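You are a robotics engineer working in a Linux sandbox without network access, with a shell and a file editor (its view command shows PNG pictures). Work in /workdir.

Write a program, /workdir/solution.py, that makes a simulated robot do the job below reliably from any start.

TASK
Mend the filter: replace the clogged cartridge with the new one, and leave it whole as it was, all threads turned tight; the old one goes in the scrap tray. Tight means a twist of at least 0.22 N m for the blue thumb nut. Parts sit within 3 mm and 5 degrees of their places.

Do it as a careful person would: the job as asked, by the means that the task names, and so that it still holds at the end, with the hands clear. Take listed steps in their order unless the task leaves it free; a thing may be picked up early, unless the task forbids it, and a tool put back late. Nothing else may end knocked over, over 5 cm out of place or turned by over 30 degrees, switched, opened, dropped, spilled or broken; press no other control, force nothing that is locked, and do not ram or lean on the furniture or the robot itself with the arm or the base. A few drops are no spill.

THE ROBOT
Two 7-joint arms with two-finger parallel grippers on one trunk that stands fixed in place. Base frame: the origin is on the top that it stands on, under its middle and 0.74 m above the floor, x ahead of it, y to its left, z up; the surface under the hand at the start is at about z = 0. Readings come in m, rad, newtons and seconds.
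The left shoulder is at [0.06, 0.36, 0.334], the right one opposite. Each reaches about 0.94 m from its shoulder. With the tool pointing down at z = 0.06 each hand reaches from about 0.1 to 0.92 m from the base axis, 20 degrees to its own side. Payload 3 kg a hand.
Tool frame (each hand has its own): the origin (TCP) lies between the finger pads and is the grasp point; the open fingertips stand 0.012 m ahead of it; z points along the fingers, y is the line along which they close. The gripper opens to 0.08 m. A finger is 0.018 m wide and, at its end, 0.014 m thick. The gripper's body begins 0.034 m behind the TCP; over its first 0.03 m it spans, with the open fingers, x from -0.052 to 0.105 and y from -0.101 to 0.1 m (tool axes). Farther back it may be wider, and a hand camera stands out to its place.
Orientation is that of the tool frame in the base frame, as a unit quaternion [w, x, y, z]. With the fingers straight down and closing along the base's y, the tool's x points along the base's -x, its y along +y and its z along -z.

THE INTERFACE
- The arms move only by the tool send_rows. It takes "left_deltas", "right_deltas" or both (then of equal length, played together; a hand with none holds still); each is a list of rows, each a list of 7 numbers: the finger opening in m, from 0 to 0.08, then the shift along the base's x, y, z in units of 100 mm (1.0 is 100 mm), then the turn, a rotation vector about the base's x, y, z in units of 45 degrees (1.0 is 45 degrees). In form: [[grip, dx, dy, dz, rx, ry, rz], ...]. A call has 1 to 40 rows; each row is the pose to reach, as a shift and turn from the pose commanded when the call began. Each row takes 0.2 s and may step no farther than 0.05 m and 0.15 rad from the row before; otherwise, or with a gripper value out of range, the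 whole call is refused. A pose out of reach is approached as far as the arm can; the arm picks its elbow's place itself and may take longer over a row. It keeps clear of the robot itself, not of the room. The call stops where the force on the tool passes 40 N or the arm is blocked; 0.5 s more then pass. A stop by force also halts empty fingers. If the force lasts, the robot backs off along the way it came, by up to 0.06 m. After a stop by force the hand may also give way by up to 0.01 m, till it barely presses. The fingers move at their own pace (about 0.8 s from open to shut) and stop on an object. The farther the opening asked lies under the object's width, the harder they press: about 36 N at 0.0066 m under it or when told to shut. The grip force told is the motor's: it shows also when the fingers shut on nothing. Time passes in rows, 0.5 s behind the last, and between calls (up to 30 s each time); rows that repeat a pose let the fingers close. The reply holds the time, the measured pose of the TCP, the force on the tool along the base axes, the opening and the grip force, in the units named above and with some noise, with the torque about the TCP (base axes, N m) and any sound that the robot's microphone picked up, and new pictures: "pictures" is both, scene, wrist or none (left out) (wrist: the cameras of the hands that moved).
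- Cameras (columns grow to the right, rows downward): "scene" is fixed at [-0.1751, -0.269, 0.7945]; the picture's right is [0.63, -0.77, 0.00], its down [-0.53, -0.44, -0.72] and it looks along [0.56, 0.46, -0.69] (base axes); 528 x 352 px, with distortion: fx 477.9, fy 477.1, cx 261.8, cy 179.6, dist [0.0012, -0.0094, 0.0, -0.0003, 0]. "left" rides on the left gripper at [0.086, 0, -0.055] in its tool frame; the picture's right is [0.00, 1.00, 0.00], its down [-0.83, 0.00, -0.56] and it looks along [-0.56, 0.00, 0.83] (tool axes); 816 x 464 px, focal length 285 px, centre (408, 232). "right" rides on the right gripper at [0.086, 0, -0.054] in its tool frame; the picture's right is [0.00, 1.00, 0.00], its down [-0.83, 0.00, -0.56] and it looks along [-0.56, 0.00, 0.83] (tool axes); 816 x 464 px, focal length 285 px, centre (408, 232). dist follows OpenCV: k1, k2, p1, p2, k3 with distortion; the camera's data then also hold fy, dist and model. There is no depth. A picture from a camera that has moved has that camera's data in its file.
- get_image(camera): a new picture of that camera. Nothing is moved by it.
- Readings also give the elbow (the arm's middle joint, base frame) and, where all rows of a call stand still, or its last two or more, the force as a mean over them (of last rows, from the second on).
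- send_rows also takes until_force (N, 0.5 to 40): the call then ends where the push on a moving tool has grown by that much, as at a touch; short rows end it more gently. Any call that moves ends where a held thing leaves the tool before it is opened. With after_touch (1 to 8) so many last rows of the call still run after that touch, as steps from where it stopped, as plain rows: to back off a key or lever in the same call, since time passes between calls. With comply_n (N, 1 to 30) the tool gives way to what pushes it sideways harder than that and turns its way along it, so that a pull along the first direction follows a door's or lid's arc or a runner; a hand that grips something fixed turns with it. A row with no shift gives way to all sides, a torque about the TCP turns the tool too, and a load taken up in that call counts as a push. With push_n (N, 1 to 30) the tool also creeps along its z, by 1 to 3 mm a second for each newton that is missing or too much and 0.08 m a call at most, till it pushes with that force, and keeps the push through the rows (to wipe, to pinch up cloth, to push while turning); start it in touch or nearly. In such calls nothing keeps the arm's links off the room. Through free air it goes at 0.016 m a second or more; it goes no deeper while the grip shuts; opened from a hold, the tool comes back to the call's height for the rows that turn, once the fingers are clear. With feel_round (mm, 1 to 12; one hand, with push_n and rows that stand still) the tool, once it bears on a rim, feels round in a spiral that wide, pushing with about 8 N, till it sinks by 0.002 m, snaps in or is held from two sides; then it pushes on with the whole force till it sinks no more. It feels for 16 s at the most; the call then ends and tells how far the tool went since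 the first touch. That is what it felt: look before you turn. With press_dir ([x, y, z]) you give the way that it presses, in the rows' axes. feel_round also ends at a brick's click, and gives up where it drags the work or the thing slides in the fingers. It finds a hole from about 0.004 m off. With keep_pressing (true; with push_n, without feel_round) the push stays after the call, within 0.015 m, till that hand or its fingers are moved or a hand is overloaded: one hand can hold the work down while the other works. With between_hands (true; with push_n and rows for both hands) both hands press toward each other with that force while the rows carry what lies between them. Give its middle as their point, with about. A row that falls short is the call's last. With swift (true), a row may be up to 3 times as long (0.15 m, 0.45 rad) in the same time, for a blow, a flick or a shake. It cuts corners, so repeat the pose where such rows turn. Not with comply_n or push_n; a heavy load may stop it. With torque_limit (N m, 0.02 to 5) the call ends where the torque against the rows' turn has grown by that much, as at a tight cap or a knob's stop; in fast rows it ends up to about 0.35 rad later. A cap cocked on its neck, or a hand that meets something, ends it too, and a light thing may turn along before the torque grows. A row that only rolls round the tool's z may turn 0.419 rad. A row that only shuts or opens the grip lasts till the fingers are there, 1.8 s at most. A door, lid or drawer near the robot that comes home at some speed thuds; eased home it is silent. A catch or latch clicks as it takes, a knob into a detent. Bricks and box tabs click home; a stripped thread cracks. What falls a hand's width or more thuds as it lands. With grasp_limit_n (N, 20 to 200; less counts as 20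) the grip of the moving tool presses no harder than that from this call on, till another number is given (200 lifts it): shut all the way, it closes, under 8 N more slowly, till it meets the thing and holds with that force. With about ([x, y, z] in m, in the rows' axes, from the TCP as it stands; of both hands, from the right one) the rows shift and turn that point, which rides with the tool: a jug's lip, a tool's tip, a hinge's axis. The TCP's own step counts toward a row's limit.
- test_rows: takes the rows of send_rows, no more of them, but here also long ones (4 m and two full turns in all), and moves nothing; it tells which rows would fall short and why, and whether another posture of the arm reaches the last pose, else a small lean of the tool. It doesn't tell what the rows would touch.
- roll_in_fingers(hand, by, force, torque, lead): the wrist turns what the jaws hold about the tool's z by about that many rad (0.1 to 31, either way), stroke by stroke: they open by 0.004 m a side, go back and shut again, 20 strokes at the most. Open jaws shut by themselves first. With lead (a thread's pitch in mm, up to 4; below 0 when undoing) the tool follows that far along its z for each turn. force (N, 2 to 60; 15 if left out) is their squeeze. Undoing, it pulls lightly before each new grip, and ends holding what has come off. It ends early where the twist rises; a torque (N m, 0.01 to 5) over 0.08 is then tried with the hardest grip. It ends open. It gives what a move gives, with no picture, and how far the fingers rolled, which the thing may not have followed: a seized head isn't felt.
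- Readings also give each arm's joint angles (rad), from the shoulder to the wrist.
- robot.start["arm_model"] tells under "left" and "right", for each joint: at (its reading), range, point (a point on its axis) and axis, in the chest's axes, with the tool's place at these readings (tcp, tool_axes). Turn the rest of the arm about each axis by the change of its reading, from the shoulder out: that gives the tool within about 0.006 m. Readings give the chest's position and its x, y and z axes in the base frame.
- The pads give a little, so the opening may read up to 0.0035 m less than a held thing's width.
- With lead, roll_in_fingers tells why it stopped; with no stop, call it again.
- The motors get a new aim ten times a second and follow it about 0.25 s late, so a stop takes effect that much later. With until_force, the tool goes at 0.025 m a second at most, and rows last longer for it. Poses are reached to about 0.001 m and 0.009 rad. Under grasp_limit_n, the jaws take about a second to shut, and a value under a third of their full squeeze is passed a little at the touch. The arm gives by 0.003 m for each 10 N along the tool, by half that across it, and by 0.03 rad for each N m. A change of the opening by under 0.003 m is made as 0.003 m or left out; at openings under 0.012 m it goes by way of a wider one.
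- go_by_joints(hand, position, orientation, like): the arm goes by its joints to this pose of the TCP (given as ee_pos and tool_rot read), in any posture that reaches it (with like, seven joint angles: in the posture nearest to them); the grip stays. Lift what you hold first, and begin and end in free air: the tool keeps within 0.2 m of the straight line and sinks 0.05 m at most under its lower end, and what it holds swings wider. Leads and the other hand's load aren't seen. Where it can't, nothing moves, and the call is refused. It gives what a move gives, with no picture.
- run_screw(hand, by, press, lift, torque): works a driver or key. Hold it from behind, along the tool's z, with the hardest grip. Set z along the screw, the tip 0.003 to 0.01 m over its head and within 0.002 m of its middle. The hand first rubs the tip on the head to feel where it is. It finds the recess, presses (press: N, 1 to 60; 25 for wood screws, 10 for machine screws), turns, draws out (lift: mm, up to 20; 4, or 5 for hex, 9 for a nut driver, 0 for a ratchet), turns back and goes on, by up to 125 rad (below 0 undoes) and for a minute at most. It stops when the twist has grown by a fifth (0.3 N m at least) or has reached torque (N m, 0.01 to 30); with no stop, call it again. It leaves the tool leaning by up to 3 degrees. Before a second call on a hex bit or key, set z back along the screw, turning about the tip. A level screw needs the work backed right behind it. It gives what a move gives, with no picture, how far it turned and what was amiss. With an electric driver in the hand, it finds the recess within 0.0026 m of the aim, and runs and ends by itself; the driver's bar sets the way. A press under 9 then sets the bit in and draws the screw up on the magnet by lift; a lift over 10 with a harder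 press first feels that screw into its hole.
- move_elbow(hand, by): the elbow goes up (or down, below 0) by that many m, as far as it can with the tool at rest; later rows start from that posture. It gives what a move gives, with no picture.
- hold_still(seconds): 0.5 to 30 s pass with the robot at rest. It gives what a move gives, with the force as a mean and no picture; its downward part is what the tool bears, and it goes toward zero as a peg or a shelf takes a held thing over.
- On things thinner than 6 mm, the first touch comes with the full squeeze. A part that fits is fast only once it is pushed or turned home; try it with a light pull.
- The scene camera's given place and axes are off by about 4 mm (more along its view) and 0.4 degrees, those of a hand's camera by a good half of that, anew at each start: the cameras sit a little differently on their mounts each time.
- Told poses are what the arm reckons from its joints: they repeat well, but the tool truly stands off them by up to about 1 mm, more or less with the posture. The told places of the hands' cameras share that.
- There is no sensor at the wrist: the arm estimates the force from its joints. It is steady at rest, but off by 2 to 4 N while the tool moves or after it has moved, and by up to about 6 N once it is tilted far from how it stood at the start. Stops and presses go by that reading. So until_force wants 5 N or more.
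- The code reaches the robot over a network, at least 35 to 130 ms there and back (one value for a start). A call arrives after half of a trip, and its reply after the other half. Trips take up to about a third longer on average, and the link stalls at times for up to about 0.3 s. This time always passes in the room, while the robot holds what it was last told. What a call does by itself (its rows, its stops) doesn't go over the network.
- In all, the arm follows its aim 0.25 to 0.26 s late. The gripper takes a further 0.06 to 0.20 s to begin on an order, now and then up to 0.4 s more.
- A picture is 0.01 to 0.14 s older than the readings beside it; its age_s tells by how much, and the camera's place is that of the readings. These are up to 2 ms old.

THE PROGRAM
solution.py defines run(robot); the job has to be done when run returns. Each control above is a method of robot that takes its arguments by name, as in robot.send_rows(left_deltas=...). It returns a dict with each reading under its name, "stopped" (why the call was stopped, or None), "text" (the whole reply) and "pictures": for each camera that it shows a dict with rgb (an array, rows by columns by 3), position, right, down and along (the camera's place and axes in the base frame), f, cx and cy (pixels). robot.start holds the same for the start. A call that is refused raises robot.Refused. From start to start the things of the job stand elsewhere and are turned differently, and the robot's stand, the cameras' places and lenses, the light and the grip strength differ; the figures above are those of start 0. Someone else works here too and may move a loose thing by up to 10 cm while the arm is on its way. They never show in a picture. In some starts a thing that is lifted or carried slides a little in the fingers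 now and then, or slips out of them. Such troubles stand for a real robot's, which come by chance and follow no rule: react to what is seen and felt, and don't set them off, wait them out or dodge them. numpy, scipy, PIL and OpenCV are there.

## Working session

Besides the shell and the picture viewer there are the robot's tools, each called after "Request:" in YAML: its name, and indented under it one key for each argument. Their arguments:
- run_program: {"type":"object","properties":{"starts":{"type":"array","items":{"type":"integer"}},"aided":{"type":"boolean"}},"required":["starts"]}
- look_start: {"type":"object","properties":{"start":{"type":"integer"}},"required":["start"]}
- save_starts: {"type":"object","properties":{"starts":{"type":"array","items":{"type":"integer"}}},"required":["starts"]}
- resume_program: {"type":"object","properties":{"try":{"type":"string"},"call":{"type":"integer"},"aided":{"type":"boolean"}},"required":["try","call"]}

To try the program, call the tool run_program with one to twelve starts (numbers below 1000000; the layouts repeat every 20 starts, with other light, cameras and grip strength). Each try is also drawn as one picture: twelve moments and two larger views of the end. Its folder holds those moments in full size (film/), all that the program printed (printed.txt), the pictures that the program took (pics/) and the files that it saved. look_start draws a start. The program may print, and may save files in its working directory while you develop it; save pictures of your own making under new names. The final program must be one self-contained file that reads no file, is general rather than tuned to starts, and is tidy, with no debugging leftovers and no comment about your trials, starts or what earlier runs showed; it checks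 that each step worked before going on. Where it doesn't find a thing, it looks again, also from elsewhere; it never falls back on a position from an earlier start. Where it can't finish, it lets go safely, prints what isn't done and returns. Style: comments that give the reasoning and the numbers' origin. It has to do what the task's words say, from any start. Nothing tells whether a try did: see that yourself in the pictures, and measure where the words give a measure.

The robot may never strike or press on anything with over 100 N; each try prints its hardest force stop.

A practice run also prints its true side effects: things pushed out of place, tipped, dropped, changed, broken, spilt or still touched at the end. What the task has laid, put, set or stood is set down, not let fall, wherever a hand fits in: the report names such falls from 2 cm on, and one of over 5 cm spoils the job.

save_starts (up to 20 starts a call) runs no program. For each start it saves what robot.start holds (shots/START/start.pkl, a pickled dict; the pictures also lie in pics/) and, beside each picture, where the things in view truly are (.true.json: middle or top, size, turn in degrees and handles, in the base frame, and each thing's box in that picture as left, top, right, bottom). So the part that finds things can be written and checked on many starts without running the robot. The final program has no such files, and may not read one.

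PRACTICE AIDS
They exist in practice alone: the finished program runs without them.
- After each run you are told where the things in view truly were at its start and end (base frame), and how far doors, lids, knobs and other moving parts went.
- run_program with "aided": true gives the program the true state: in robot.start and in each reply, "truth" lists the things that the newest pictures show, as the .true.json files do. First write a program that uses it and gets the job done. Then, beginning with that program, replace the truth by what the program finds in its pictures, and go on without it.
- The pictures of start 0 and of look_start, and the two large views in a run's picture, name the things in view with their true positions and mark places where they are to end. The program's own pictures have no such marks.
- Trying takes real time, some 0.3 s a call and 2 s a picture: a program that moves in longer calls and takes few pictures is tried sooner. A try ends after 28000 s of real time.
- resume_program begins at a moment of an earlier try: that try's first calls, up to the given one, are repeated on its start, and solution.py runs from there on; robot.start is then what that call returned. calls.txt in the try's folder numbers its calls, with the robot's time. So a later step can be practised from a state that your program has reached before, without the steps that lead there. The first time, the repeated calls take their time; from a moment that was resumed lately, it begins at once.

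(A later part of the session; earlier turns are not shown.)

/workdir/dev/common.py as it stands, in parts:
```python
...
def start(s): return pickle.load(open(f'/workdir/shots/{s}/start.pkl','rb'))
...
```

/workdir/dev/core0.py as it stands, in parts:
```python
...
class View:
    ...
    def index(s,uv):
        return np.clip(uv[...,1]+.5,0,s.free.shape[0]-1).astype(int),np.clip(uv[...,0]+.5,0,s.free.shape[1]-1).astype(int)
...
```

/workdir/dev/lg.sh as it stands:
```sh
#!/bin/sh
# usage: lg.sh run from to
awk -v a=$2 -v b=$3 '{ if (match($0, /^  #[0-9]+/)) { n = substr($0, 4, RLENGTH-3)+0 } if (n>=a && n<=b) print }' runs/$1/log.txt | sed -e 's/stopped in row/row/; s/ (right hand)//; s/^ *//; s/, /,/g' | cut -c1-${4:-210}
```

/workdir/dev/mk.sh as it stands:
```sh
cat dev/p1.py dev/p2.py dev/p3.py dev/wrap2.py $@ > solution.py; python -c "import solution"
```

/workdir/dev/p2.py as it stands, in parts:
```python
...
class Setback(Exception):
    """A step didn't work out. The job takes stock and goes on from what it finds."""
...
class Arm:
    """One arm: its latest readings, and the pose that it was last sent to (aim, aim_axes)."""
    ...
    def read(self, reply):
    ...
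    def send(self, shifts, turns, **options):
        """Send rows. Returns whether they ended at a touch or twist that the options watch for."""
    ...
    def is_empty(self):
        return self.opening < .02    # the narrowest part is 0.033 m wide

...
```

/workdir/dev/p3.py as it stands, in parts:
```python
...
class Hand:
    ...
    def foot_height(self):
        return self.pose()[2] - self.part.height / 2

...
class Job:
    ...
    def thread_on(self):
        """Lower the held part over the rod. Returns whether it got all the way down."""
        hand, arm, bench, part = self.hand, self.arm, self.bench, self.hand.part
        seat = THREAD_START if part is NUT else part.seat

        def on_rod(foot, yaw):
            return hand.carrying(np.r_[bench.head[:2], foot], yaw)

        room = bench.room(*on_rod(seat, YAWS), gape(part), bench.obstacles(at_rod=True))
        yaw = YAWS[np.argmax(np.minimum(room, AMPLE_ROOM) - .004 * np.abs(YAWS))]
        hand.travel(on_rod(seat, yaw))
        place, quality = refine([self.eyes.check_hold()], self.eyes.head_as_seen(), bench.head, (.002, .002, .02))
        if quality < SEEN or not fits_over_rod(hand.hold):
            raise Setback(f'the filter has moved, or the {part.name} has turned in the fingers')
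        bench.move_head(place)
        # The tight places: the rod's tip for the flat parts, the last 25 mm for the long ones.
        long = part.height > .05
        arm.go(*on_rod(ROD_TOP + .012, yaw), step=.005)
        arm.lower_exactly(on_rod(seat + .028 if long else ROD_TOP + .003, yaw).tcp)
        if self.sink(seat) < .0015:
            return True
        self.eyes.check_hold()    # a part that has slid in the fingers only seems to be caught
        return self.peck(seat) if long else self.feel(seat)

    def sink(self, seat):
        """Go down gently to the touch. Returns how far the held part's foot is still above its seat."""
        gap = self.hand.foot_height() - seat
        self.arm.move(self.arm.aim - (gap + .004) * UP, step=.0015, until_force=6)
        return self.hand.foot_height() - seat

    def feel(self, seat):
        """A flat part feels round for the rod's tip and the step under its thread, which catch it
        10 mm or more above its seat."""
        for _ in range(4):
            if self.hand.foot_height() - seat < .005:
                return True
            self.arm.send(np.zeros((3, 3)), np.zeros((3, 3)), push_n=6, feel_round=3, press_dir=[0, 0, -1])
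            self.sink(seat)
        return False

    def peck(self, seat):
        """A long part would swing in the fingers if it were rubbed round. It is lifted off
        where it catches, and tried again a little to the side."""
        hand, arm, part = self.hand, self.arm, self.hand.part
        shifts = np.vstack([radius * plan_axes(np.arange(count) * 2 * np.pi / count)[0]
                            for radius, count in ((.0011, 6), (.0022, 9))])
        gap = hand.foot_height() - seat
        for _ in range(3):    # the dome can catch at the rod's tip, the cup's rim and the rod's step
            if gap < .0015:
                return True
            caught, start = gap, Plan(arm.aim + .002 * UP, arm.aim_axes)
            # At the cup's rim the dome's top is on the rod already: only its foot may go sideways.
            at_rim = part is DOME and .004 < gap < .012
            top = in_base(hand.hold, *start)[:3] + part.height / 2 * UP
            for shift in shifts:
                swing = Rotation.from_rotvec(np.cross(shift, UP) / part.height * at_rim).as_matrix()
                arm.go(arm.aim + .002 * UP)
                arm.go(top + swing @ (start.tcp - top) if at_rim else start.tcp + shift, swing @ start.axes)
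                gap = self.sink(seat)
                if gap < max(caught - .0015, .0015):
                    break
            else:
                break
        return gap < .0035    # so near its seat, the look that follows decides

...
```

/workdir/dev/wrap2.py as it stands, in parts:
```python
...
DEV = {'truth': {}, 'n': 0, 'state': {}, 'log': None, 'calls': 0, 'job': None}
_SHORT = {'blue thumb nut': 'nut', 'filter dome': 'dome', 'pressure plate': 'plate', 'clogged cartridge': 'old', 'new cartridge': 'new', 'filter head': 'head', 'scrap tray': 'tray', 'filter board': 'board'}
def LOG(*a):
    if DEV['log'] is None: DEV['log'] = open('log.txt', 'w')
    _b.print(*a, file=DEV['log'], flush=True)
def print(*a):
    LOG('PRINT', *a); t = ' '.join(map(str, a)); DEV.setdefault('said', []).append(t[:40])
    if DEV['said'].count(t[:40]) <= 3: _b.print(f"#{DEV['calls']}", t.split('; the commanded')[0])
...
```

Request:
run_program:
  starts: [40,41,42,44,46,48,51,52,53,54,55,57]
  aided: true

```text
start 40: the program ran to its end; ended at 527 s after 295 calls; force stops 0; side effects: none; picture: runs/020_start40/film.png
truly, at the start (base frame, m): filter head middle [0.294, 0.206, 0.092], turned -81.0 degrees; new cartridge middle [0.319, -0.058, 0.048], turned 34.0 degrees; pressure plate middle [0.294, 0.206, 0.143], turned -81.0 degrees; filter dome middle [0.294, 0.206, 0.108], turned -81.0 degrees; blue thumb nut middle [0.294, 0.206, 0.164], turned -81.0 degrees; clogged cartridge middle [0.294, 0.206, 0.098], turned -81.0 degrees; scrap tray top [0.321, 0.455, 0.013], turned 90.0 degrees; filter leaflet middle [0.59, 0.04, 0.133], turned -90.0 degrees; scrap tray middle [0.321, 0.455, 0.024], turned -90.0 degrees; filter board middle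 [0.321, 0.23, 0.005], turned -90.0 degrees
truly, at the end (base frame, m): filter head middle [0.294, 0.206, 0.092], turned -81.0 degrees; new cartridge middle [0.294, 0.207, 0.098], turned -145.0 degrees; pressure plate middle [0.293, 0.207, 0.143], turned -96.0 degrees; filter dome middle [0.294, 0.206, 0.107], turned -81.0 degrees; blue thumb nut middle [0.294, 0.206, 0.164], turned -137.0 degrees; clogged cartridge middle [0.331, 0.431, 0.052], turned 159.0 degrees; scrap tray top [0.321, 0.455, 0.013], turned 90.0 degrees; filter board middle [0.321, 0.23, 0.005], turned -90.0 degrees; scrap tray middle [0.321, 0.455, 0.024], turned -90.0 degrees; folded orange t-shirt middle [0.301, 0.89, 0.031], turned -89.0 degrees; folded orange t-shirt middle [0.311, 0.894, 0.01], turned -91.0 degrees; black peg middle [0.557, 0.84, 0.008], turned -82.0 degrees; teal peg middle [0.557, 0.905, 0.008], turned -96.0 degrees
#286 The thumb nut is tight, at about 0.70 N m.
#295 The filter is mended, and the clogged cartridge is in the tray.
t=527 real=874 calls=295

start 41: the program ran to its end; ended at 546 s after 328 calls; force stops 0; side effects: none; picture: runs/020_start41/film.png
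truly, at the start (base frame, m): filter head middle [0.399, 0.076, 0.092], turned -120.0 degrees; new cartridge middle [0.354, -0.197, 0.048], turned -169.0 degrees; pressure plate middle [0.399, 0.076, 0.143], turned -120.0 degrees; filter dome middle [0.399, 0.076, 0.108], turned -120.0 degrees; blue thumb nut middle [0.399, 0.076, 0.164], turned -120.0 degrees; clogged cartridge middle [0.399, 0.076, 0.098], turned -120.0 degrees; scrap tray top [0.357, 0.28, 0.013], turned 92.0 degrees; scrap tray middle [0.357, 0.28, 0.024], turned -88.0 degrees; filter leaflet middle [0.64, -0.159, 0.133], turned -88.0 degrees; filter board middle [0.366, 0.055, 0.005], turned -88.0 degrees
truly, at the end (base frame, m): filter head middle [0.399, 0.076, 0.092], turned -120.0 degrees; new cartridge middle [0.399, 0.076, 0.098], turned -124.0 degrees; pressure plate middle [0.399, 0.076, 0.143], turned -114.0 degrees; filter dome middle [0.398, 0.076, 0.107], turned -167.0 degrees; blue thumb nut middle [0.399, 0.076, 0.164], turned -143.0 degrees; clogged cartridge middle [0.354, 0.277, 0.052], turned -120.0 degrees; scrap tray middle [0.357, 0.28, 0.024], turned -88.0 degrees; folded orange t-shirt middle [0.351, 0.74, 0.031], turned -89.0 degrees; folded orange t-shirt middle [0.361, 0.744, 0.01], turned -91.0 degrees; filter board middle [0.366, 0.055, 0.005], turned -88.0 degrees; black peg middle [0.607, 0.69, 0.008], turned -82.0 degrees; teal peg middle [0.607, 0.755, 0.008], turned -96.0 degrees; peg tin middle [0.606, 0.85, 0.028], turned 90.0 degrees
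#189 Setback: the dome is no longer where it was.
#319 The thumb nut is tight, at about 0.67 N m.
#328 The filter is mended, and the clogged cartridge is in the tray.
t=546 real=902 calls=328

start 42: the program ran to its end; ended at 593 s after 335 calls; force stops 0; side effects: none; picture: runs/020_start42/film.png
truly, at the start (base frame, m): filter head middle [0.333, -0.076, 0.092], turned -103.0 degrees; new cartridge middle [0.354, -0.244, 0.048], turned -145.0 degrees; pressure plate middle [0.333, -0.076, 0.143], turned -103.0 degrees; filter dome middle [0.333, -0.076, 0.108], turned -103.0 degrees; blue thumb nut middle [0.333, -0.076, 0.164], turned -103.0 degrees; clogged cartridge middle [0.333, -0.076, 0.098], turned -103.0 degrees; scrap tray top [0.356, 0.221, 0.013], turned 93.0 degrees; filter leaflet middle [0.638, -0.308, 0.133], turned -90.0 degrees; scrap tray middle [0.356, 0.221, 0.024], turned -87.0 degrees
truly, at the end (base frame, m): filter head middle [0.333, -0.077, 0.092], turned -102.0 degrees; new cartridge middle [0.334, -0.076, 0.098], turned -132.0 degrees; pressure plate middle [0.334, -0.076, 0.143], turned -103.0 degrees; filter dome middle [0.334, -0.076, 0.107], turned -101.0 degrees; blue thumb nut middle [0.333, -0.077, 0.164], turned -136.0 degrees; clogged cartridge middle [0.353, 0.218, 0.052], turned -87.0 degrees; scrap tray top [0.356, 0.22, 0.013], turned 93.0 degrees; scrap tray middle [0.356, 0.22, 0.024], turned -87.0 degrees; folded orange t-shirt middle [0.351, 0.64, 0.031], turned -89.0 degrees; folded orange t-shirt middle [0.361, 0.644, 0.01], turned -91.0 degrees; filter board middle [0.367, -0.005, 0.005], turned -87.0 degrees; peg tin middle [0.606, 0.75, 0.028], turned 90.0 degrees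; white wash basket middle [0.101, 0.675, 0.04], turned -90.0 degrees; teal peg middle [0.607, 0.655, 0.008], turned -96.0 degrees; black peg middle [0.607, 0.59, 0.008], turned -82.0 degrees
#154 Setback: the fingers are empty.
#326 The thumb nut is tight, at about 0.67 N m.
#335 The filter is mended, and the clogged cartridge is in the tray.
t=592 real=972 calls=335

start 44: the program ran to its end; ended at 594 s after 358 calls; force stops 0; side effects: none; picture: runs/020_start44/film.png
truly, at the start (base frame, m): filter head middle [0.306, 0.066, 0.092], turned -76.0 degrees; new cartridge middle [0.355, -0.173, 0.048], turned 36.0 degrees; pressure plate middle [0.306, 0.066, 0.143], turned -76.0 degrees; filter dome middle [0.306, 0.066, 0.108], turned -76.0 degrees; blue thumb nut middle [0.306, 0.066, 0.164], turned -76.0 degrees; clogged cartridge middle [0.306, 0.066, 0.098], turned -76.0 degrees; scrap tray top [0.357, 0.271, 0.013], turned 90.0 degrees; filter leaflet middle [0.63, -0.227, 0.133], turned -87.0 degrees; scrap tray middle [0.357, 0.271, 0.024], turned -90.0 degrees; filter board middle [0.356, 0.046, 0.005], turned -90.0 degrees
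truly, at the end (base frame, m): filter head middle [0.306, 0.067, 0.092], turned -76.0 degrees; new cartridge middle [0.307, 0.067, 0.098], turned 36.0 degrees; pressure plate middle [0.307, 0.067, 0.143], turned -76.0 degrees; filter dome middle [0.307, 0.067, 0.107], turned -82.0 degrees; blue thumb nut middle [0.306, 0.067, 0.164], turned -126.0 degrees; clogged cartridge middle [0.357, 0.27, 0.052], turned 120.0 degrees; scrap tray top [0.357, 0.271, 0.013], turned 90.0 degrees; scrap tray middle [0.357, 0.271, 0.024], turned -90.0 degrees; folded orange t-shirt middle [0.351, 0.74, 0.031], turned -89.0 degrees; folded orange t-shirt middle [0.361, 0.744, 0.01], turned -91.0 degrees; filter board middle [0.356, 0.046, 0.005], turned -90.0 degrees; black peg middle [0.607, 0.69, 0.008], turned -82.0 degrees; white wash basket middle [0.101, 0.775, 0.04], turned -90.0 degrees; teal peg middle [0.607, 0.755, 0.008], turned -96.0 degrees; peg tin middle [0.606, 0.85, 0.028], turned 90.0 degrees
#94 Setback: the fingers are empty.
#144 Setback: the fingers are empty.
#349 The thumb nut is tight, at about 0.56 N m.
#358 The filter is mended, and the clogged cartridge is in the tray.
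t=594 real=937 calls=358

start 46: the program ran to its end; ended at 507 s after 302 calls; force stops 0; side effects: none; picture: runs/020_start46/film.png
truly, at the start (base frame, m): filter head middle [0.392, 0.002, 0.092], turned -84.0 degrees; new cartridge middle [0.403, -0.266, 0.048], turned -70.0 degrees; pressure plate middle [0.392, 0.002, 0.143], turned -84.0 degrees; filter dome middle [0.392, 0.002, 0.108], turned -84.0 degrees; blue thumb nut middle [0.392, 0.002, 0.164], turned -84.0 degrees; clogged cartridge middle [0.392, 0.002, 0.098], turned -84.0 degrees; scrap tray top [0.35, 0.213, 0.013], turned 92.0 degrees; filter leaflet middle [0.624, -0.252, 0.133], turned -90.0 degrees; scrap tray middle [0.35, 0.213, 0.024], turned -88.0 degrees; filter board middle [0.359, -0.012, 0.005], turned -88.0 degrees
truly, at the end (base frame, m): filter head middle [0.391, 0.001, 0.092], turned -84.0 degrees; new cartridge middle [0.392, 0.001, 0.098], turned -40.0 degrees; pressure plate middle [0.391, 0.001, 0.143], turned -84.0 degrees; filter dome middle [0.391, 0.001, 0.107], turned -84.0 degrees; blue thumb nut middle [0.391, 0.001, 0.164], turned -105.0 degrees; clogged cartridge middle [0.347, 0.209, 0.052], turned -84.0 degrees; scrap tray top [0.35, 0.212, 0.013], turned 92.0 degrees; scrap tray middle [0.35, 0.212, 0.024], turned -88.0 degrees; folded orange t-shirt middle [0.351, 0.64, 0.031], turned -89.0 degrees; folded orange t-shirt middle [0.361, 0.644, 0.01], turned -91.0 degrees; filter board middle [0.359, -0.013, 0.005], turned -88.0 degrees; peg tin middle [0.606, 0.75, 0.028], turned 90.0 degrees; white wash basket middle [0.101, 0.675, 0.04], turned -90.0 degrees; teal peg middle [0.607, 0.655, 0.008], turned -96.0 degrees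; black peg middle [0.607, 0.59, 0.008], turned -82.0 degrees
#293 The thumb nut is tight, at about 0.66 N m.
#302 The filter is mended, and the clogged cartridge is in the tray.
t=507 real=857 calls=302

start 48: the program ran to its end; ended at 514 s after 299 calls; force stops 0; side effects: none; picture: runs/020_start48/film.png
truly, at the start (base frame, m): filter head middle [0.374, 0.021, 0.092], turned -96.0 degrees; new cartridge middle [0.36, -0.195, 0.048], turned 18.0 degrees; pressure plate middle [0.374, 0.021, 0.143], turned -96.0 degrees; filter dome middle [0.374, 0.021, 0.108], turned -96.0 degrees; blue thumb nut middle [0.374, 0.021, 0.164], turned -96.0 degrees; clogged cartridge middle [0.374, 0.021, 0.098], turned -96.0 degrees; scrap tray top [0.353, 0.275, 0.013], turned 93.0 degrees; scrap tray middle [0.353, 0.275, 0.024], turned -87.0 degrees; filter leaflet middle [0.636, -0.18, 0.133], turned -90.0 degrees; filter board middle [0.366, 0.051, 0.005], turned -87.0 degrees
truly, at the end (base frame, m): filter head middle [0.374, 0.021, 0.092], turned -96.0 degrees; new cartridge middle [0.375, 0.021, 0.098], turned 77.0 degrees; pressure plate middle [0.374, 0.022, 0.143], turned -97.0 degrees; filter dome middle [0.374, 0.022, 0.107], turned -97.0 degrees; blue thumb nut middle [0.374, 0.021, 0.164], turned -124.0 degrees; clogged cartridge middle [0.355, 0.273, 0.052], turned -97.0 degrees; scrap tray top [0.353, 0.275, 0.013], turned 93.0 degrees; scrap tray middle [0.353, 0.275, 0.024], turned -87.0 degrees; folded orange t-shirt middle [0.351, 0.74, 0.031], turned -89.0 degrees; folded orange t-shirt middle [0.361, 0.744, 0.01], turned -91.0 degrees; filter board middle [0.366, 0.051, 0.005], turned -87.0 degrees; black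 peg middle [0.607, 0.69, 0.008], turned -82.0 degrees; teal peg middle [0.607, 0.755, 0.008], turned -96.0 degrees; peg tin middle [0.606, 0.85, 0.028], turned 90.0 degrees
#290 The thumb nut is tight, at about 0.47 N m.
#299 The filter is mended, and the clogged cartridge is in the tray.
t=514 real=869 calls=299

start 51: the program ran to its end; ended at 565 s after 318 calls; force stops 0; side effects: none; picture: runs/020_start51/film.png
truly, at the start (base frame, m): filter head middle [0.31, 0.011, 0.092], turned -91.0 degrees; new cartridge middle [0.41, -0.292, 0.048], turned 112.0 degrees; pressure plate middle [0.31, 0.011, 0.143], turned -91.0 degrees; filter dome middle [0.31, 0.011, 0.108], turned -91.0 degrees; blue thumb nut middle [0.31, 0.011, 0.164], turned -91.0 degrees; clogged cartridge middle [0.31, 0.011, 0.098], turned -91.0 degrees; scrap tray top [0.371, 0.205, 0.013], turned 90.0 degrees; scrap tray middle [0.371, 0.205, 0.024], turned -90.0 degrees; filter board middle [0.371, -0.02, 0.005], turned -90.0 degrees; filter leaflet middle [0.628, -0.289, 0.133], turned -93.0 degrees
truly, at the end (base frame, m): filter head middle [0.31, 0.011, 0.092], turned -91.0 degrees; new cartridge middle [0.311, 0.012, 0.098], turned 112.0 degrees; pressure plate middle [0.311, 0.011, 0.143], turned 106.0 degrees; filter dome middle [0.311, 0.012, 0.107], turned -91.0 degrees; blue thumb nut middle [0.31, 0.011, 0.164], turned -132.0 degrees; clogged cartridge middle [0.368, 0.202, 0.052], turned -77.0 degrees; scrap tray top [0.371, 0.205, 0.013], turned 90.0 degrees; scrap tray middle [0.371, 0.205, 0.024], turned -90.0 degrees; folded orange t-shirt middle [0.351, 0.64, 0.031], turned -89.0 degrees; folded orange t-shirt middle [0.361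, 0.644, 0.01], turned -91.0 degrees; filter board middle [0.371, -0.02, 0.005], turned -90.0 degrees; orange t-shirt middle [0.104, 0.684, 0.036], its own corners (two of the hem, then the upper outer ends) [[0.025, 0.68, 0.005], [0.097, 0.688, 0.005], [0.153, 0.586, 0.005], [0.049, 0.761, 0.005]], the middle of its top edge [0.188, 0.661, 0.009], 20% lying open; peg tin middle [0.606, 0.75, 0.028], turned 90.0 degrees; white wash basket middle [0.101, 0.675, 0.04], turned -90.0 degrees; teal peg middle [0.607, 0.655, 0.008], turned -96.0 degrees; black peg middle [0.607, 0.59, 0.008], turned -82.0 degrees
#167 Setback: the pressure plate is no longer where it was.
#309 The thumb nut is tight, at about 0.54 N m.
#318 The filter is mended, and the clogged cartridge is in the tray.
t=565 real=913 calls=318

start 52: the program ran to its end; ended at 507 s after 298 calls; force stops 0; side effects: none; picture: runs/020_start52/film.png
truly, at the start (base frame, m): filter head middle [0.38, -0.084, 0.092], turned -85.0 degrees; new cartridge middle [0.44, -0.275, 0.048], turned 111.0 degrees; pressure plate middle [0.38, -0.084, 0.143], turned -85.0 degrees; filter dome middle [0.38, -0.084, 0.108], turned -85.0 degrees; blue thumb nut middle [0.38, -0.084, 0.164], turned -85.0 degrees; clogged cartridge middle [0.38, -0.084, 0.098], turned -85.0 degrees; scrap tray top [0.359, 0.188, 0.013], turned 93.0 degrees; scrap tray middle [0.359, 0.188, 0.024], turned -87.0 degrees; filter board middle [0.37, -0.037, 0.005], turned -87.0 degrees; filter leaflet middle [0.638, -0.298, 0.133], turned -89.0 degrees
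truly, at the end (base frame, m): filter head middle [0.381, -0.084, 0.092], turned -85.0 degrees; new cartridge middle [0.382, -0.084, 0.098], turned 111.0 degrees; pressure plate middle [0.382, -0.084, 0.143], turned -86.0 degrees; filter dome middle [0.382, -0.084, 0.107], turned -85.0 degrees; blue thumb nut middle [0.381, -0.084, 0.164], turned -104.0 degrees; clogged cartridge middle [0.358, 0.184, 0.052], turned -40.0 degrees; scrap tray top [0.36, 0.188, 0.013], turned 93.0 degrees; scrap tray middle [0.36, 0.188, 0.024], turned -87.0 degrees; folded orange t-shirt middle [0.351, 0.64, 0.031], turned -89.0 degrees; folded orange t-shirt middle [0.361, 0.644, 0.01], turned -91.0 degrees; filter board middle [0.371, -0.037, 0.005], turned -87.0 degrees; peg tin middle [0.606, 0.75, 0.028], turned 90.0 degrees; teal peg middle [0.607, 0.655, 0.008], turned -96.0 degrees; black peg middle [0.607, 0.59, 0.008], turned -82.0 degrees
#289 The thumb nut is tight, at about 0.53 N m.
#298 The filter is mended, and the clogged cartridge is in the tray.
t=507 real=857 calls=298

start 53: the program ran to its end; ended at 508 s after 289 calls; force stops 0; side effects: none; picture: runs/020_start53/film.png
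truly, at the start (base frame, m): filter head middle [0.334, -0.111, 0.092], turned -103.0 degrees; new cartridge middle [0.472, -0.257, 0.048], turned 12.0 degrees; pressure plate middle [0.334, -0.111, 0.143], turned -103.0 degrees; filter dome middle [0.334, -0.111, 0.108], turned -103.0 degrees; blue thumb nut middle [0.334, -0.111, 0.164], turned -103.0 degrees; clogged cartridge middle [0.334, -0.111, 0.098], turned -103.0 degrees; scrap tray top [0.351, 0.177, 0.013], turned 94.0 degrees; filter board middle [0.367, -0.048, 0.005], turned -86.0 degrees; scrap tray middle [0.351, 0.177, 0.024], turned -86.0 degrees; filter leaflet middle [0.64, -0.267, 0.133], turned -91.0 degrees
truly, at the end (base frame, m): filter head middle [0.332, -0.113, 0.092], turned -106.0 degrees; new cartridge middle [0.332, -0.113, 0.098], turned 8.0 degrees; pressure plate middle [0.331, -0.112, 0.143], turned -116.0 degrees; filter dome middle [0.331, -0.112, 0.107], turned -106.0 degrees; blue thumb nut middle [0.332, -0.113, 0.164], turned -117.0 degrees; clogged cartridge middle [0.348, 0.172, 0.052], turned -73.0 degrees; scrap tray top [0.35, 0.175, 0.013], turned 94.0 degrees; scrap tray middle [0.35, 0.175, 0.024], turned -86.0 degrees; folded orange t-shirt middle [0.351, 0.64, 0.031], turned -89.0 degrees; folded orange t-shirt middle [0.361, 0.644, 0.01], turned -91.0 degrees; filter board middle [0.365, -0.049, 0.005], turned -86.0 degrees; orange t-shirt middle [0.104, 0.684, 0.036], its own corners (two of the hem, then the upper outer ends) [[0.025, 0.68, 0.005], [0.097, 0.688, 0.005], [0.153, 0.586, 0.005], [0.049, 0.761, 0.005]], the middle of its top edge [0.188, 0.661, 0.009], 20% lying open; white wash basket middle [0.101, 0.675, 0.04], turned -90.0 degrees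; peg tin middle [0.606, 0.75, 0.028], turned 90.0 degrees; teal peg middle [0.607, 0.655, 0.008], turned -96.0 degrees; black peg middle [0.607, 0.59, 0.008], turned -82.0 degrees
#280 The thumb nut is tight, at about 0.57 N m.
#289 The filter is mended, and the clogged cartridge is in the tray.
t=508 real=897 calls=289

start 54: the program ran to its end; ended at 498 s after 288 calls; force stops 0; side effects: none; picture: runs/020_start54/film.png
truly, at the start (base frame, m): filter head middle [0.353, -0.024, 0.092], turned -108.0 degrees; new cartridge middle [0.398, -0.231, 0.048], turned -171.0 degrees; pressure plate middle [0.353, -0.024, 0.143], turned -108.0 degrees; filter dome middle [0.353, -0.024, 0.108], turned -108.0 degrees; blue thumb nut middle [0.353, -0.024, 0.164], turned -108.0 degrees; clogged cartridge middle [0.353, -0.024, 0.098], turned -108.0 degrees; scrap tray top [0.374, 0.219, 0.013], turned 92.0 degrees; scrap tray middle [0.374, 0.219, 0.024], turned -88.0 degrees; filter board middle [0.381, -0.006, 0.005], turned -88.0 degrees; filter leaflet middle [0.648, -0.279, 0.133], turned -90.0 degrees
truly, at the end (base frame, m): filter head middle [0.353, -0.024, 0.092], turned -108.0 degrees; new cartridge middle [0.354, -0.025, 0.098], turned -171.0 degrees; pressure plate middle [0.354, -0.024, 0.143], turned -112.0 degrees; filter dome middle [0.354, -0.024, 0.107], turned -109.0 degrees; blue thumb nut middle [0.353, -0.024, 0.164], turned -130.0 degrees; clogged cartridge middle [0.373, 0.217, 0.052], turned -108.0 degrees; scrap tray top [0.375, 0.219, 0.013], turned 92.0 degrees; scrap tray middle [0.375, 0.219, 0.024], turned -88.0 degrees; folded orange t-shirt middle [0.351, 0.64, 0.031], turned -89.0 degrees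; folded orange t-shirt middle [0.361, 0.644, 0.01], turned -91.0 degrees; filter board middle [0.381, -0.006, 0.005], turned -88.0 degrees; peg tin middle [0.606, 0.75, 0.028], turned 90.0 degrees; teal peg middle [0.607, 0.655, 0.008], turned -96.0 degrees; black peg middle [0.607, 0.59, 0.008], turned -82.0 degrees
#279 The thumb nut is tight, at about 0.55 N m.
#288 The filter is mended, and the clogged cartridge is in the tray.
t=498 real=825 calls=288

start 55: the program ran to its end; ended at 516 s after 303 calls; force stops 0; side effects: none; picture: runs/020_start55/film.png
truly, at the start (base frame, m): filter head middle [0.35, -0.059, 0.092], turned -134.0 degrees; new cartridge middle [0.427, -0.24, 0.048], turned 39.0 degrees; pressure plate middle [0.35, -0.059, 0.143], turned -134.0 degrees; filter dome middle [0.35, -0.059, 0.108], turned -134.0 degrees; blue thumb nut middle [0.35, -0.059, 0.164], turned -134.0 degrees; clogged cartridge middle [0.35, -0.059, 0.098], turned -134.0 degrees; scrap tray top [0.359, 0.222, 0.013], turned 89.0 degrees; filter leaflet middle [0.64, -0.196, 0.133], turned -88.0 degrees; scrap tray middle [0.359, 0.222, 0.024], turned -91.0 degrees; filter board middle [0.355, -0.003, 0.005], turned -91.0 degrees
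truly, at the end (base frame, m): filter head middle [0.351, -0.059, 0.092], turned -134.0 degrees; new cartridge middle [0.352, -0.059, 0.098], turned 39.0 degrees; pressure plate middle [0.351, -0.06, 0.143], turned -134.0 degrees; filter dome middle [0.352, -0.059, 0.107], turned -134.0 degrees; blue thumb nut middle [0.351, -0.059, 0.164], turned -153.0 degrees; clogged cartridge middle [0.359, 0.219, 0.052], turned -29.0 degrees; scrap tray top [0.36, 0.222, 0.013], turned 89.0 degrees; scrap tray middle [0.36, 0.222, 0.024], turned -91.0 degrees; folded orange t-shirt middle [0.351, 0.64, 0.031], turned -89.0 degrees; folded orange t-shirt middle [0.361, 0.644, 0.01], turned -91.0 degrees; filter board middle [0.355, -0.003, 0.005], turned -91.0 degrees; peg tin middle [0.606, 0.75, 0.028], turned 90.0 degrees; white wash basket middle [0.101, 0.675, 0.04], turned -90.0 degrees; teal peg middle [0.607, 0.655, 0.008], turned -96.0 degrees; black peg middle [0.607, 0.59, 0.008], turned -82.0 degrees
#294 The thumb nut is tight, at about 0.57 N m.
#303 The filter is mended, and the clogged cartridge is in the tray.
t=516 real=862 calls=303

start 57: the program ran to its end; ended at 551 s after 337 calls; force stops 0; side effects: none; picture: runs/020_start57/film.png
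truly, at the start (base frame, m): filter head middle [0.403, 0.071, 0.092], turned -82.0 degrees; new cartridge middle [0.345, -0.222, 0.048], turned -74.0 degrees; pressure plate middle [0.403, 0.071, 0.143], turned -82.0 degrees; filter dome middle [0.403, 0.071, 0.108], turned -82.0 degrees; blue thumb nut middle [0.403, 0.071, 0.164], turned -82.0 degrees; clogged cartridge middle [0.403, 0.071, 0.098], turned -82.0 degrees; scrap tray top [0.348, 0.3, 0.013], turned 91.0 degrees; filter leaflet middle [0.614, -0.176, 0.133], turned -91.0 degrees; scrap tray middle [0.348, 0.3, 0.024], turned -89.0 degrees; filter board middle [0.352, 0.075, 0.005], turned -89.0 degrees
truly, at the end (base frame, m): filter head middle [0.403, 0.071, 0.092], turned -82.0 degrees; new cartridge middle [0.404, 0.071, 0.098], turned -59.0 degrees; pressure plate middle [0.404, 0.071, 0.143], turned -66.0 degrees; filter dome middle [0.404, 0.071, 0.107], turned -79.0 degrees; blue thumb nut middle [0.403, 0.071, 0.164], turned -119.0 degrees; clogged cartridge middle [0.345, 0.299, 0.052], turned -96.0 degrees; scrap tray top [0.348, 0.3, 0.013], turned 91.0 degrees; scrap tray middle [0.348, 0.3, 0.024], turned -89.0 degrees; folded orange t-shirt middle [0.351, 0.74, 0.031], turned -89.0 degrees; folded orange t-shirt middle [0.361, 0.744, 0.01], turned -91.0 degrees; filter board middle [0.352, 0.075, 0.005], turned -89.0 degrees; black peg middle [0.607, 0.69, 0.008], turned -82.0 degrees; teal peg middle [0.607, 0.755, 0.008], turned -96.0 degrees; peg tin middle [0.606, 0.85, 0.028], turned 90.0 degrees
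#172 Setback: the fingers are empty.
#328 The thumb nut is tight, at about 0.73 N m.
#337 The filter is mended, and the clogged cartridge is in the tray.
t=551 real=912 calls=337
```

```bash
cd /workdir; for r in runs/020_start*; do echo "== $r"; grep -h 'left the tool\|thud\|click\|crack' $r/log.txt | sed -e 's/F=\[[^]]*\] Tz=[^ ]* //; s/ t=[0-9/]*//; s/q4=[^ ]* q7=[^ ]*//; s/, /,/g' | cut -c1-260; done; grep -h 'head=' runs/020_start53/log.txt | sed -e 's/, /,/g' | cut -c1-260; sh dev/lg.sh 020_start53 262 282 200 | grep -v '^fit\|^best'
```

```text
== runs/020_start40
== runs/020_start41
== runs/020_start42
  #154 r go<rise<rise_clear<pick p=[354.4,-244.1,225.8] w=0.0  heard: thud stopped in row 7 (right hand): the held thing left the tool || new=[0.354,-0.244,0.048] tilt 0 yaw -130.0
== runs/020_start44
  #94 r touch_down<set_down<take_off p=[440.7,141.1,206.4] w=0.0152  heard: thud stopped in row 14 (right hand): the held thing left the tool || dome=[0.441,0.141,0.058] tilt 0 yaw -67.0
  #144 r go<rise<rise_clear<pick p=[306.2,66.2,209.7] w=0.0  stopped in row 4 (right hand): the held thing left the tool || old=[0.306,0.066,0.098] tilt 0 yaw -77.0
== runs/020_start46
== runs/020_start48
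== runs/020_start51
== runs/020_start52
== runs/020_start53
== runs/020_start54
== runs/020_start55
== runs/020_start57
  #172 r go<rise<rise_clear<pick p=[294.9,-46.5,199.9] w=0.0  heard: thud stopped in row 9 (right hand): the held thing left the tool || plate=[0.296,-0.048,0.015] tilt 0 yaw -63.0
  #228 t=397/669 r feel<thread_on<put_on p=[332.1,-113.2,177.5] F=[-0.9,3.3,8.1] Tz=0.14 w=0.0351 q4=2.81 q7=0.62 the right tool went since the first touch: [-0.001,-0.0021,0.0] || head=[0.333,-0.113,0.092] tilt 0 yaw -103.0 new=[0.333,-0.113,0.098] tilt 0 yaw
  #279 t=496/886 r roll<tighten<screw_down<finish p=[332.2,-112.9,169.9] F=[0.3,-0.9,0.6] Tz=0.57 w=0.0328 q4=2.82 q7=-0.78 || head=[0.332,-0.113,0.092] tilt 0 yaw -106.0
#262 t=462/797 r jaws<screw_down<finish p=[332.6,-113.1,172.0] F=[2.7,-1.5,1.3] Tz=0.05 w=0.0348 q4=2.82 q7=-3.10
#263 t=469/820 r roll<screw_down<finish p=[332.6,-113.0,171.0] F=[-0.4,1.3,1.9] Tz=-0.03 w=0.0348 q4=2.81 q7=1.90 || nut=[0.332,-0.113,0.165] tilt 0 yaw -84.0
#264 t=470/822 r jaws<screw_down<finish p=[332.6,-113.0,170.9] F=[1.3,0.8,1.3] Tz=0.02 w=0.0458 q4=2.81 q7=1.90
#265 t=473/824 r roll<screw_down<finish p=[332.4,-112.7,171.2] F=[1.4,0.7,0.6] Tz=0.24 w=0.0458 q4=2.82 q7=-3.11
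#266 t=474/828 r jaws<screw_down<finish p=[332.7,-112.9,171.2] F=[1.1,0.9,0.8] Tz=0.25 w=0.0348 q4=2.82 q7=-3.10
#267 t=480/850 r roll<screw_down<finish p=[332.6,-112.9,170.3] F=[3.3,-0.4,1.6] Tz=0.1 w=0.0348 q4=2.81 q7=1.90
#268 t=481/852 r jaws<screw_down<finish p=[332.5,-112.9,170.2] F=[1.5,-0.2,1.7] Tz=0.13 w=0.0458 q4=2.81 q7=1.89
#269 t=484/854 r roll<screw_down<finish p=[332.3,-112.9,170.2] F=[1.4,0.3,1.2] Tz=0.06 w=0.0458 q4=2.82 q7=-3.11
#270 t=486/857 r jaws<screw_down<finish p=[332.6,-113.0,170.2] F=[3.4,-0.6,1.2] Tz=0.09 w=0.0328 q4=2.82 q7=-3.10
#271 t=488/865 r roll<screw_down<finish p=[332.5,-113.0,170.0] F=[1.0,2.6,-0.2] Tz=-0.16 w=0.0328 q4=2.82 q7=-1.79 row 9: the torque grew by the amount asked
#272 t=489/867 r jaws<screw_down<finish p=[332.5,-113.0,169.9] F=[0.3,0.6,-0.2] Tz=0.05 w=0.0458 q4=2.82 q7=-1.79
#273 t=490/867 r go<screw_down<finish p=[332.5,-113.0,169.9] F=[0.3,0.7,-0.4] Tz=0.03 w=0.0458 q4=2.82 q7=-1.80
#274 t=491/868 r roll<tighten<screw_down<finish p=[332.5,-112.9,171.1] F=[0.3,1.2,-0.2] Tz=0.1 w=0.0458 q4=2.82 q7=-1.03
#275 t=493/874 r jaws<tighten<screw_down<finish p=[332.6,-112.8,169.8] F=[0.3,2.6,0.2] Tz=0.14 w=0.0328 q4=2.82 q7=-1.03
#276 t=494/876 r roll<tighten<screw_down<finish p=[332.4,-112.8,169.8] F=[2.2,2.3,-1.5] Tz=0.19 w=0.0328 q4=2.82 q7=-0.98
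#277 t=494/880 r roll<tighten<screw_down<finish p=[332.2,-112.9,169.8] F=[1.4,1.8,-1.7] Tz=0.23 w=0.0328 q4=2.82 q7=-0.91
#278 t=495/883 r roll<tighten<screw_down<finish p=[332.5,-113.0,169.9] F=[4.2,1.1,-1.8] Tz=0.27 w=0.0328 q4=2.82 q7=-0.85
#279 t=496/886 r roll<tighten<screw_down<finish p=[332.2,-112.9,169.9] F=[0.3,-0.9,0.6] Tz=0.57 w=0.0328 q4=2.82 q7=-0.78 || head=[0.332,-0.113,0.092] tilt 0 yaw -106.0
#280 t=498/888 r jaws<tighten<screw_down<finish p=[332.4,-112.5,170.4] F=[1.7,0.1,0.2] Tz=0.02 w=0.0458 q4=2.82 q7=-0.77
PRINT The thumb nut is tight,at about 0.57 N m.
#281 t=499/889 r go<rise<rise_clear<travel p=[332.2,-112.9,201.7] F=[2.7,1.3,0.1] Tz=-0.11 w=0.0458 q4=2.80 q7=-0.78
#282 t=502/891 r go<travel<look_at<inspect p=[332.4,-113.2,214.7] F=[1.4,1.0,1.6] Tz=0.04 w=0.0798 q4=2.78 q7=0.59
```

View /workdir/runs/020_start44/film.png

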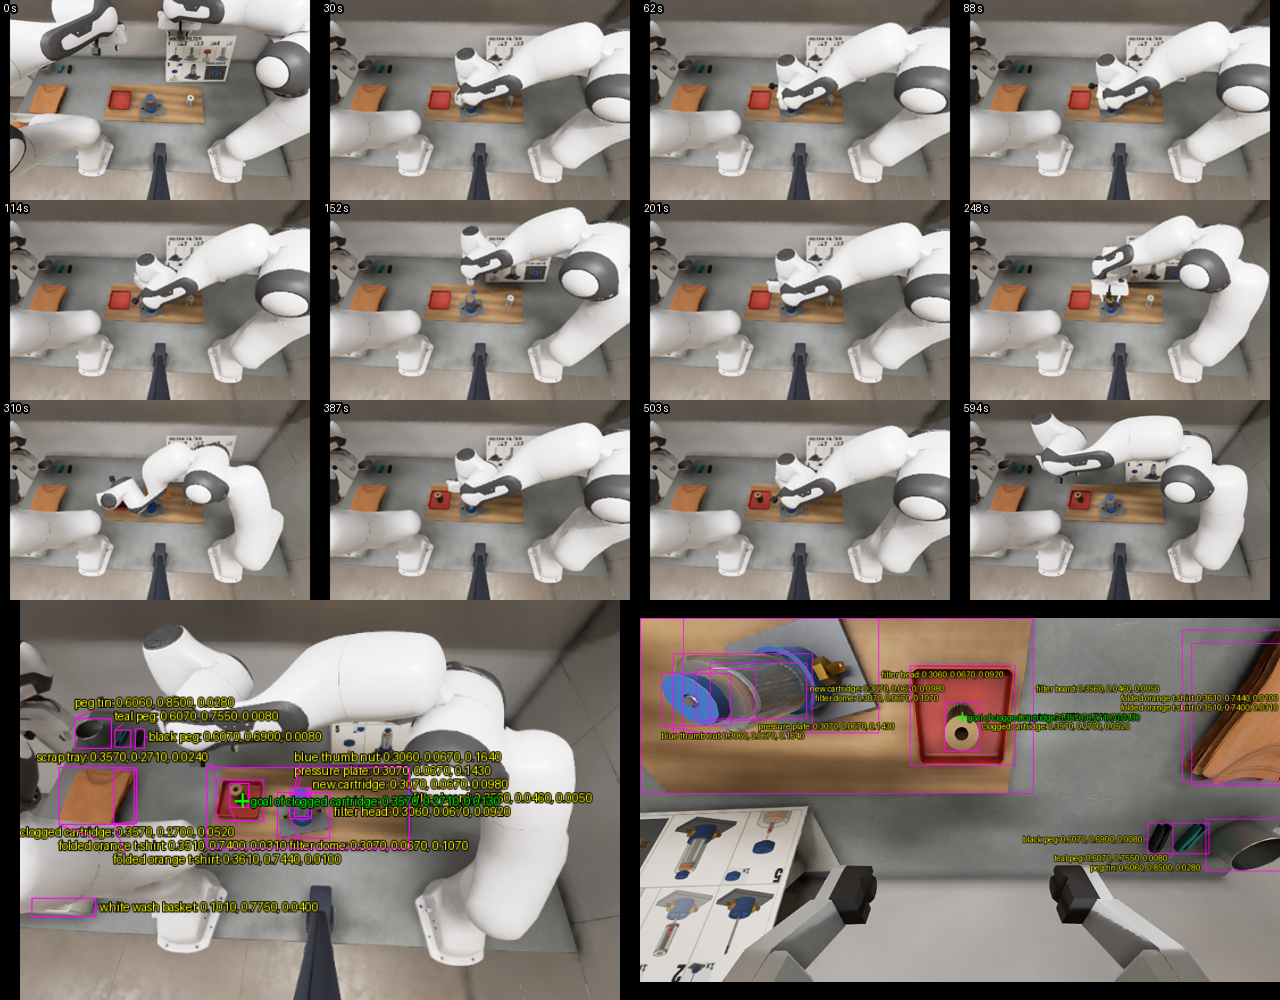

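```bash
cd /workdir && sh dev/lg.sh 020_start53 214 231 250 | grep -v 'jaws<' | sed -e 's/ t=[0-9/]*//; s/q4=[^ ]* q7=[^ ]*//' | cut -c1-220; for r in runs/020_start*; do echo "$r feel: $(grep -c ' r feel<' $r/log.txt) peck: $(grep -c 'sink<peck' $r/log.txt)  $(grep -h ' r feel<' $r/log.txt | sed -e 's/.*p=\[[^,]*, [^,]*, \([0-9.]*\)\].*touch: \(\[[^]]*\]\).*/z\1\2/' | tr -d ' ' | tr '\n' ' ')"; done
```

```text
#214 shot 47 pick<put_on
fit fit_at_rest<track<sight q=0.84 x=[384.2,-311.4,18.0] [-0.0,0.0,1.0] d=[-0.6,-0.3,1.0]
#215 r go<lower<pick<put_on p=[383.6,-311.3,22.8] F=[0.2,1.1,1.9] Tz=0.14 w=0.0577 
#216 shot 48 pick<put_on
fit fit_at_rest<track<sight q=0.79 x=[383.8,-311.6,17.8] [-0.0,0.0,1.0] d=[-0.9,-0.5,0.8]
#218 r go<rise<pick<put_on p=[384.0,-311.0,32.7] F=[0.6,1.4,0.3] Tz=-0.01 w=0.0351  || nut=[0.385,-0.311,0.027] tilt 0 yaw -72.0
#219 r go<rise<rise_clear<pick p=[384.0,-311.2,203.0] F=[1.9,0.1,-0.9] Tz=0.09 w=0.0351  || nut=[0.385,-0.311,0.197] tilt 0 yaw -72.0
#220 r go<travel<thread_on<put_on p=[332.7,-110.2,203.0] F=[0.4,-1.1,-0.4] Tz=0.08 w=0.0351  || nut=[0.334,-0.11,0.197] tilt 0 yaw -87.0
#221 shot 49 check_hold<thread_on<put_on
best check_hold<thread_on<put_on q=0.64 x=[-0.2,0.3,0.1] [0.002] d=[-0.2,0.3,0.1]
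best check_hold<thread_on<put_on q=0.65 x=[-0.3,0.2,0.1] [0.002] d=[-0.3,0.2,0.1]
best check_hold<thread_on<put_on q=0.66 x=[-0.0,0.7,0.1] [0.007] d=[-0.0,0.7,0.1]
fit thread_on<put_on q=0.60 x=[333.4,-110.4,-224.8] [] d=[-0.5,0.4,1.8]
#222 r go<thread_on<put_on p=[331.6,-110.6,199.6] F=[0.5,0.0,1.6] Tz=0.17 w=0.0351  || nut=[0.332,-0.11,0.193] tilt 0 yaw -87.0
#223 r go<lower<lower_exactly<thread_on p=[331.8,-110.5,198.5] F=[0.5,0.5,1.7] Tz=0.16 w=0.0351 
#224 r go<lower_exactly<thread_on<put_on p=[333.2,-110.6,194.9] F=[-0.4,-1.2,2.3] Tz=0.1 w=0.0351  || nut=[0.334,-0.111,0.189] tilt 0 yaw -87.0
#225 r go<lower_exactly<thread_on<put_on p=[333.1,-110.5,190.4] F=[0.5,-0.8,2.0] Tz=0.03 w=0.0351  || nut=[0.334,-0.111,0.185] tilt 0 yaw -87.0
#226 r sink<thread_on<put_on p=[333.3,-110.4,187.2] F=[0.3,-0.3,1.3] Tz=0.1 w=0.0351  row 5: the force on the tool changed by as much as was asked || nut=[0.334,-0.111,0.181] tilt 0 yaw -87.0
#227 shot 50 check_hold<thread_on<put_on
best check_hold<thread_on<put_on q=0.65 x=[0.1,0.1,0.0] [0.001] d=[0.1,0.1,0.0]
best check_hold<thread_on<put_on q=0.65 x=[0.1,0.1,0.0] [0.001] d=[0.1,0.1,0.0]
best check_hold<thread_on<put_on q=0.66 x=[0.1,0.3,0.0] [0.006] d=[0.1,0.3,0.0]
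#228 r feel<thread_on<put_on p=[332.1,-113.2,177.5] F=[-0.9,3.3,8.1] Tz=0.14 w=0.0351  the right tool went since the first touch: [-0.001,-0.0021,0.0] || head=[0.333,-0.113,0.092] tilt 0 yaw -103.0 new=[0.333,-0.113,0.09
#229 r sink<feel<thread_on<put_on p=[332.1,-113.3,177.5] F=[2.1,6.0,-0.1] Tz=0.1 w=0.0351  row 3: the force on the tool changed by as much as was asked
#231 r go<rise<rise_clear<travel p=[332.2,-115.0,201.0] F=[1.3,-0.1,0.5] Tz=0.04 w=0.058 
runs/020_start40 feel: 1 peck: 0  z150.4[-0.0013,-0.0001,-0.017] 
runs/020_start41 feel: 0 peck: 8  
runs/020_start42 feel: 2 peck: 4  z150.5[-0.0007,-0.0004,-0.017] z177.3[-0.0004,-0.0008,0.0] 
runs/020_start44 feel: 0 peck: 4  
runs/020_start46 feel: 2 peck: 4  z150.6[-0.0006,-0.0005,-0.0362] z177.2[-0.001,-0.0016,0.0] 
runs/020_start48 feel: 0 peck: 4  
runs/020_start51 feel: 1 peck: 0  z177.8[-0.0003,-0.0007,-0.0098] 
runs/020_start52 feel: 2 peck: 0  z150.2[-0.0004,-0.0007,-0.0169] z177.9[0.0,0.0,0.0] 
runs/020_start53 feel: 2 peck: 0  z150.3[-0.0008,0.0001,-0.017] z177.5[-0.001,-0.0021,0.0] 
runs/020_start54 feel: 1 peck: 0  z150.1[0.0,0.0009,-0.017] 
runs/020_start55 feel: 0 peck: 4  
runs/020_start57 feel: 2 peck: 5  z150.3[0.0001,-0.0005,-0.0171] z177.5[-0.0001,-0.0001,0.0] 
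```

```bash
cd /workdir && python - <<'E'
p='dev/p3.py'; s=open(p).read()
old=s[s.index("    def feel(self, seat):"):s.index("    def peck(self, seat):")]
s=s.replace(old,'''    def feel(self, seat):
        """The rod's tip and the step under its thread catch a flat part 10 mm or more above its seat.
        A steady push mostly slides it off them. Else it feels round, which may drag the filter a little."""
        still = np.zeros((4, 3))
        for spiral in ({}, {'feel_round': 3}) * 3:
            self.arm.send(still, still, push_n=6, press_dir=[0, 0, -1], **spiral)
            if self.hand.foot_height() - seat < .005 or self.sink(seat) < .005:
                return True
        return False

''')
s=s.replace('''        return self.peck(seat) if long else self.feel(seat)
''','''        return self.peck(seat) if long else hand.foot_height() - seat < .005 or self.feel(seat)
''')
open(p,'w').write(s)
E
cat > dev/x_drop.py <<'E'


# ---- recovery practice (development only): the harness itself lets go of a carried part now and then ----
_S = dict(left=None, part=None, drops=0, rng=None)
_send = Arm.send
def _send2(self, shifts, turns, **options):
    j = DEV['job']
    if _S['rng'] is None: _S['rng'] = np.random.default_rng(int(self.robot.start['pictures']['right']['rgb'].sum()))
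    rng = _S['rng']
    if self.side != 'right' or not j.hand.part:
        if self.side == 'right': _S['part'] = None
        return _send(self, shifts, turns, **options)
    if _S['part'] is not j.hand.part:
        _S['part'] = j.hand.part
        _S['left'] = int(rng.integers(8, 40)) if rng.random() < .35 and _S['drops'] < 3 else None
    if _S['left'] is None: return _send(self, shifts, turns, **options)
    if _S['left'] >= len(shifts) or 'push_n' in options:
        _S['left'] -= len(shifts); _S['left'] = max(_S['left'], 0)
        return _send(self, shifts, turns, **options)
    k = _S['left']; _S['left'] = None; _S['drops'] += 1
    n = min(len(shifts), k + 3)
    rows = np.column_stack([np.where(np.arange(n) >= k, min(.08, 2 * j.hand.part.radius + .012), 0), np.divide(shifts[:n], .1), np.divide(turns[:n], np.pi / 4)])
    self.robot.send_rows(right_deltas=rows.tolist(), pictures='none')
    self.robot.hold_still(seconds=1.)
    self.read(self.robot.send_rows(right_deltas=[[0] * 7], pictures='none'))
    self.aim, self.aim_axes = self.tcp, self.axes
    t = DEV['truth'].get(_SHORT[{'dome': 'filter dome', 'thumb nut': 'blue thumb nut'}.get(j.hand.part.name, j.hand.part.name)], {})
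    _b.print(f"#{DEV['calls']} DROP {j.hand.part.name} from {self.tcp.round(2).tolist()} -> {t.get('centre')} tilt {t.get('tilt')}")
    LOG('PRINT DROP', j.hand.part.name)
    if self.is_empty(): raise Setback('x')
    raise Setback('regripped')
Arm.send = _send2
E
sh dev/mk.sh dev/x_drop.py
```

```text
(no output)
```

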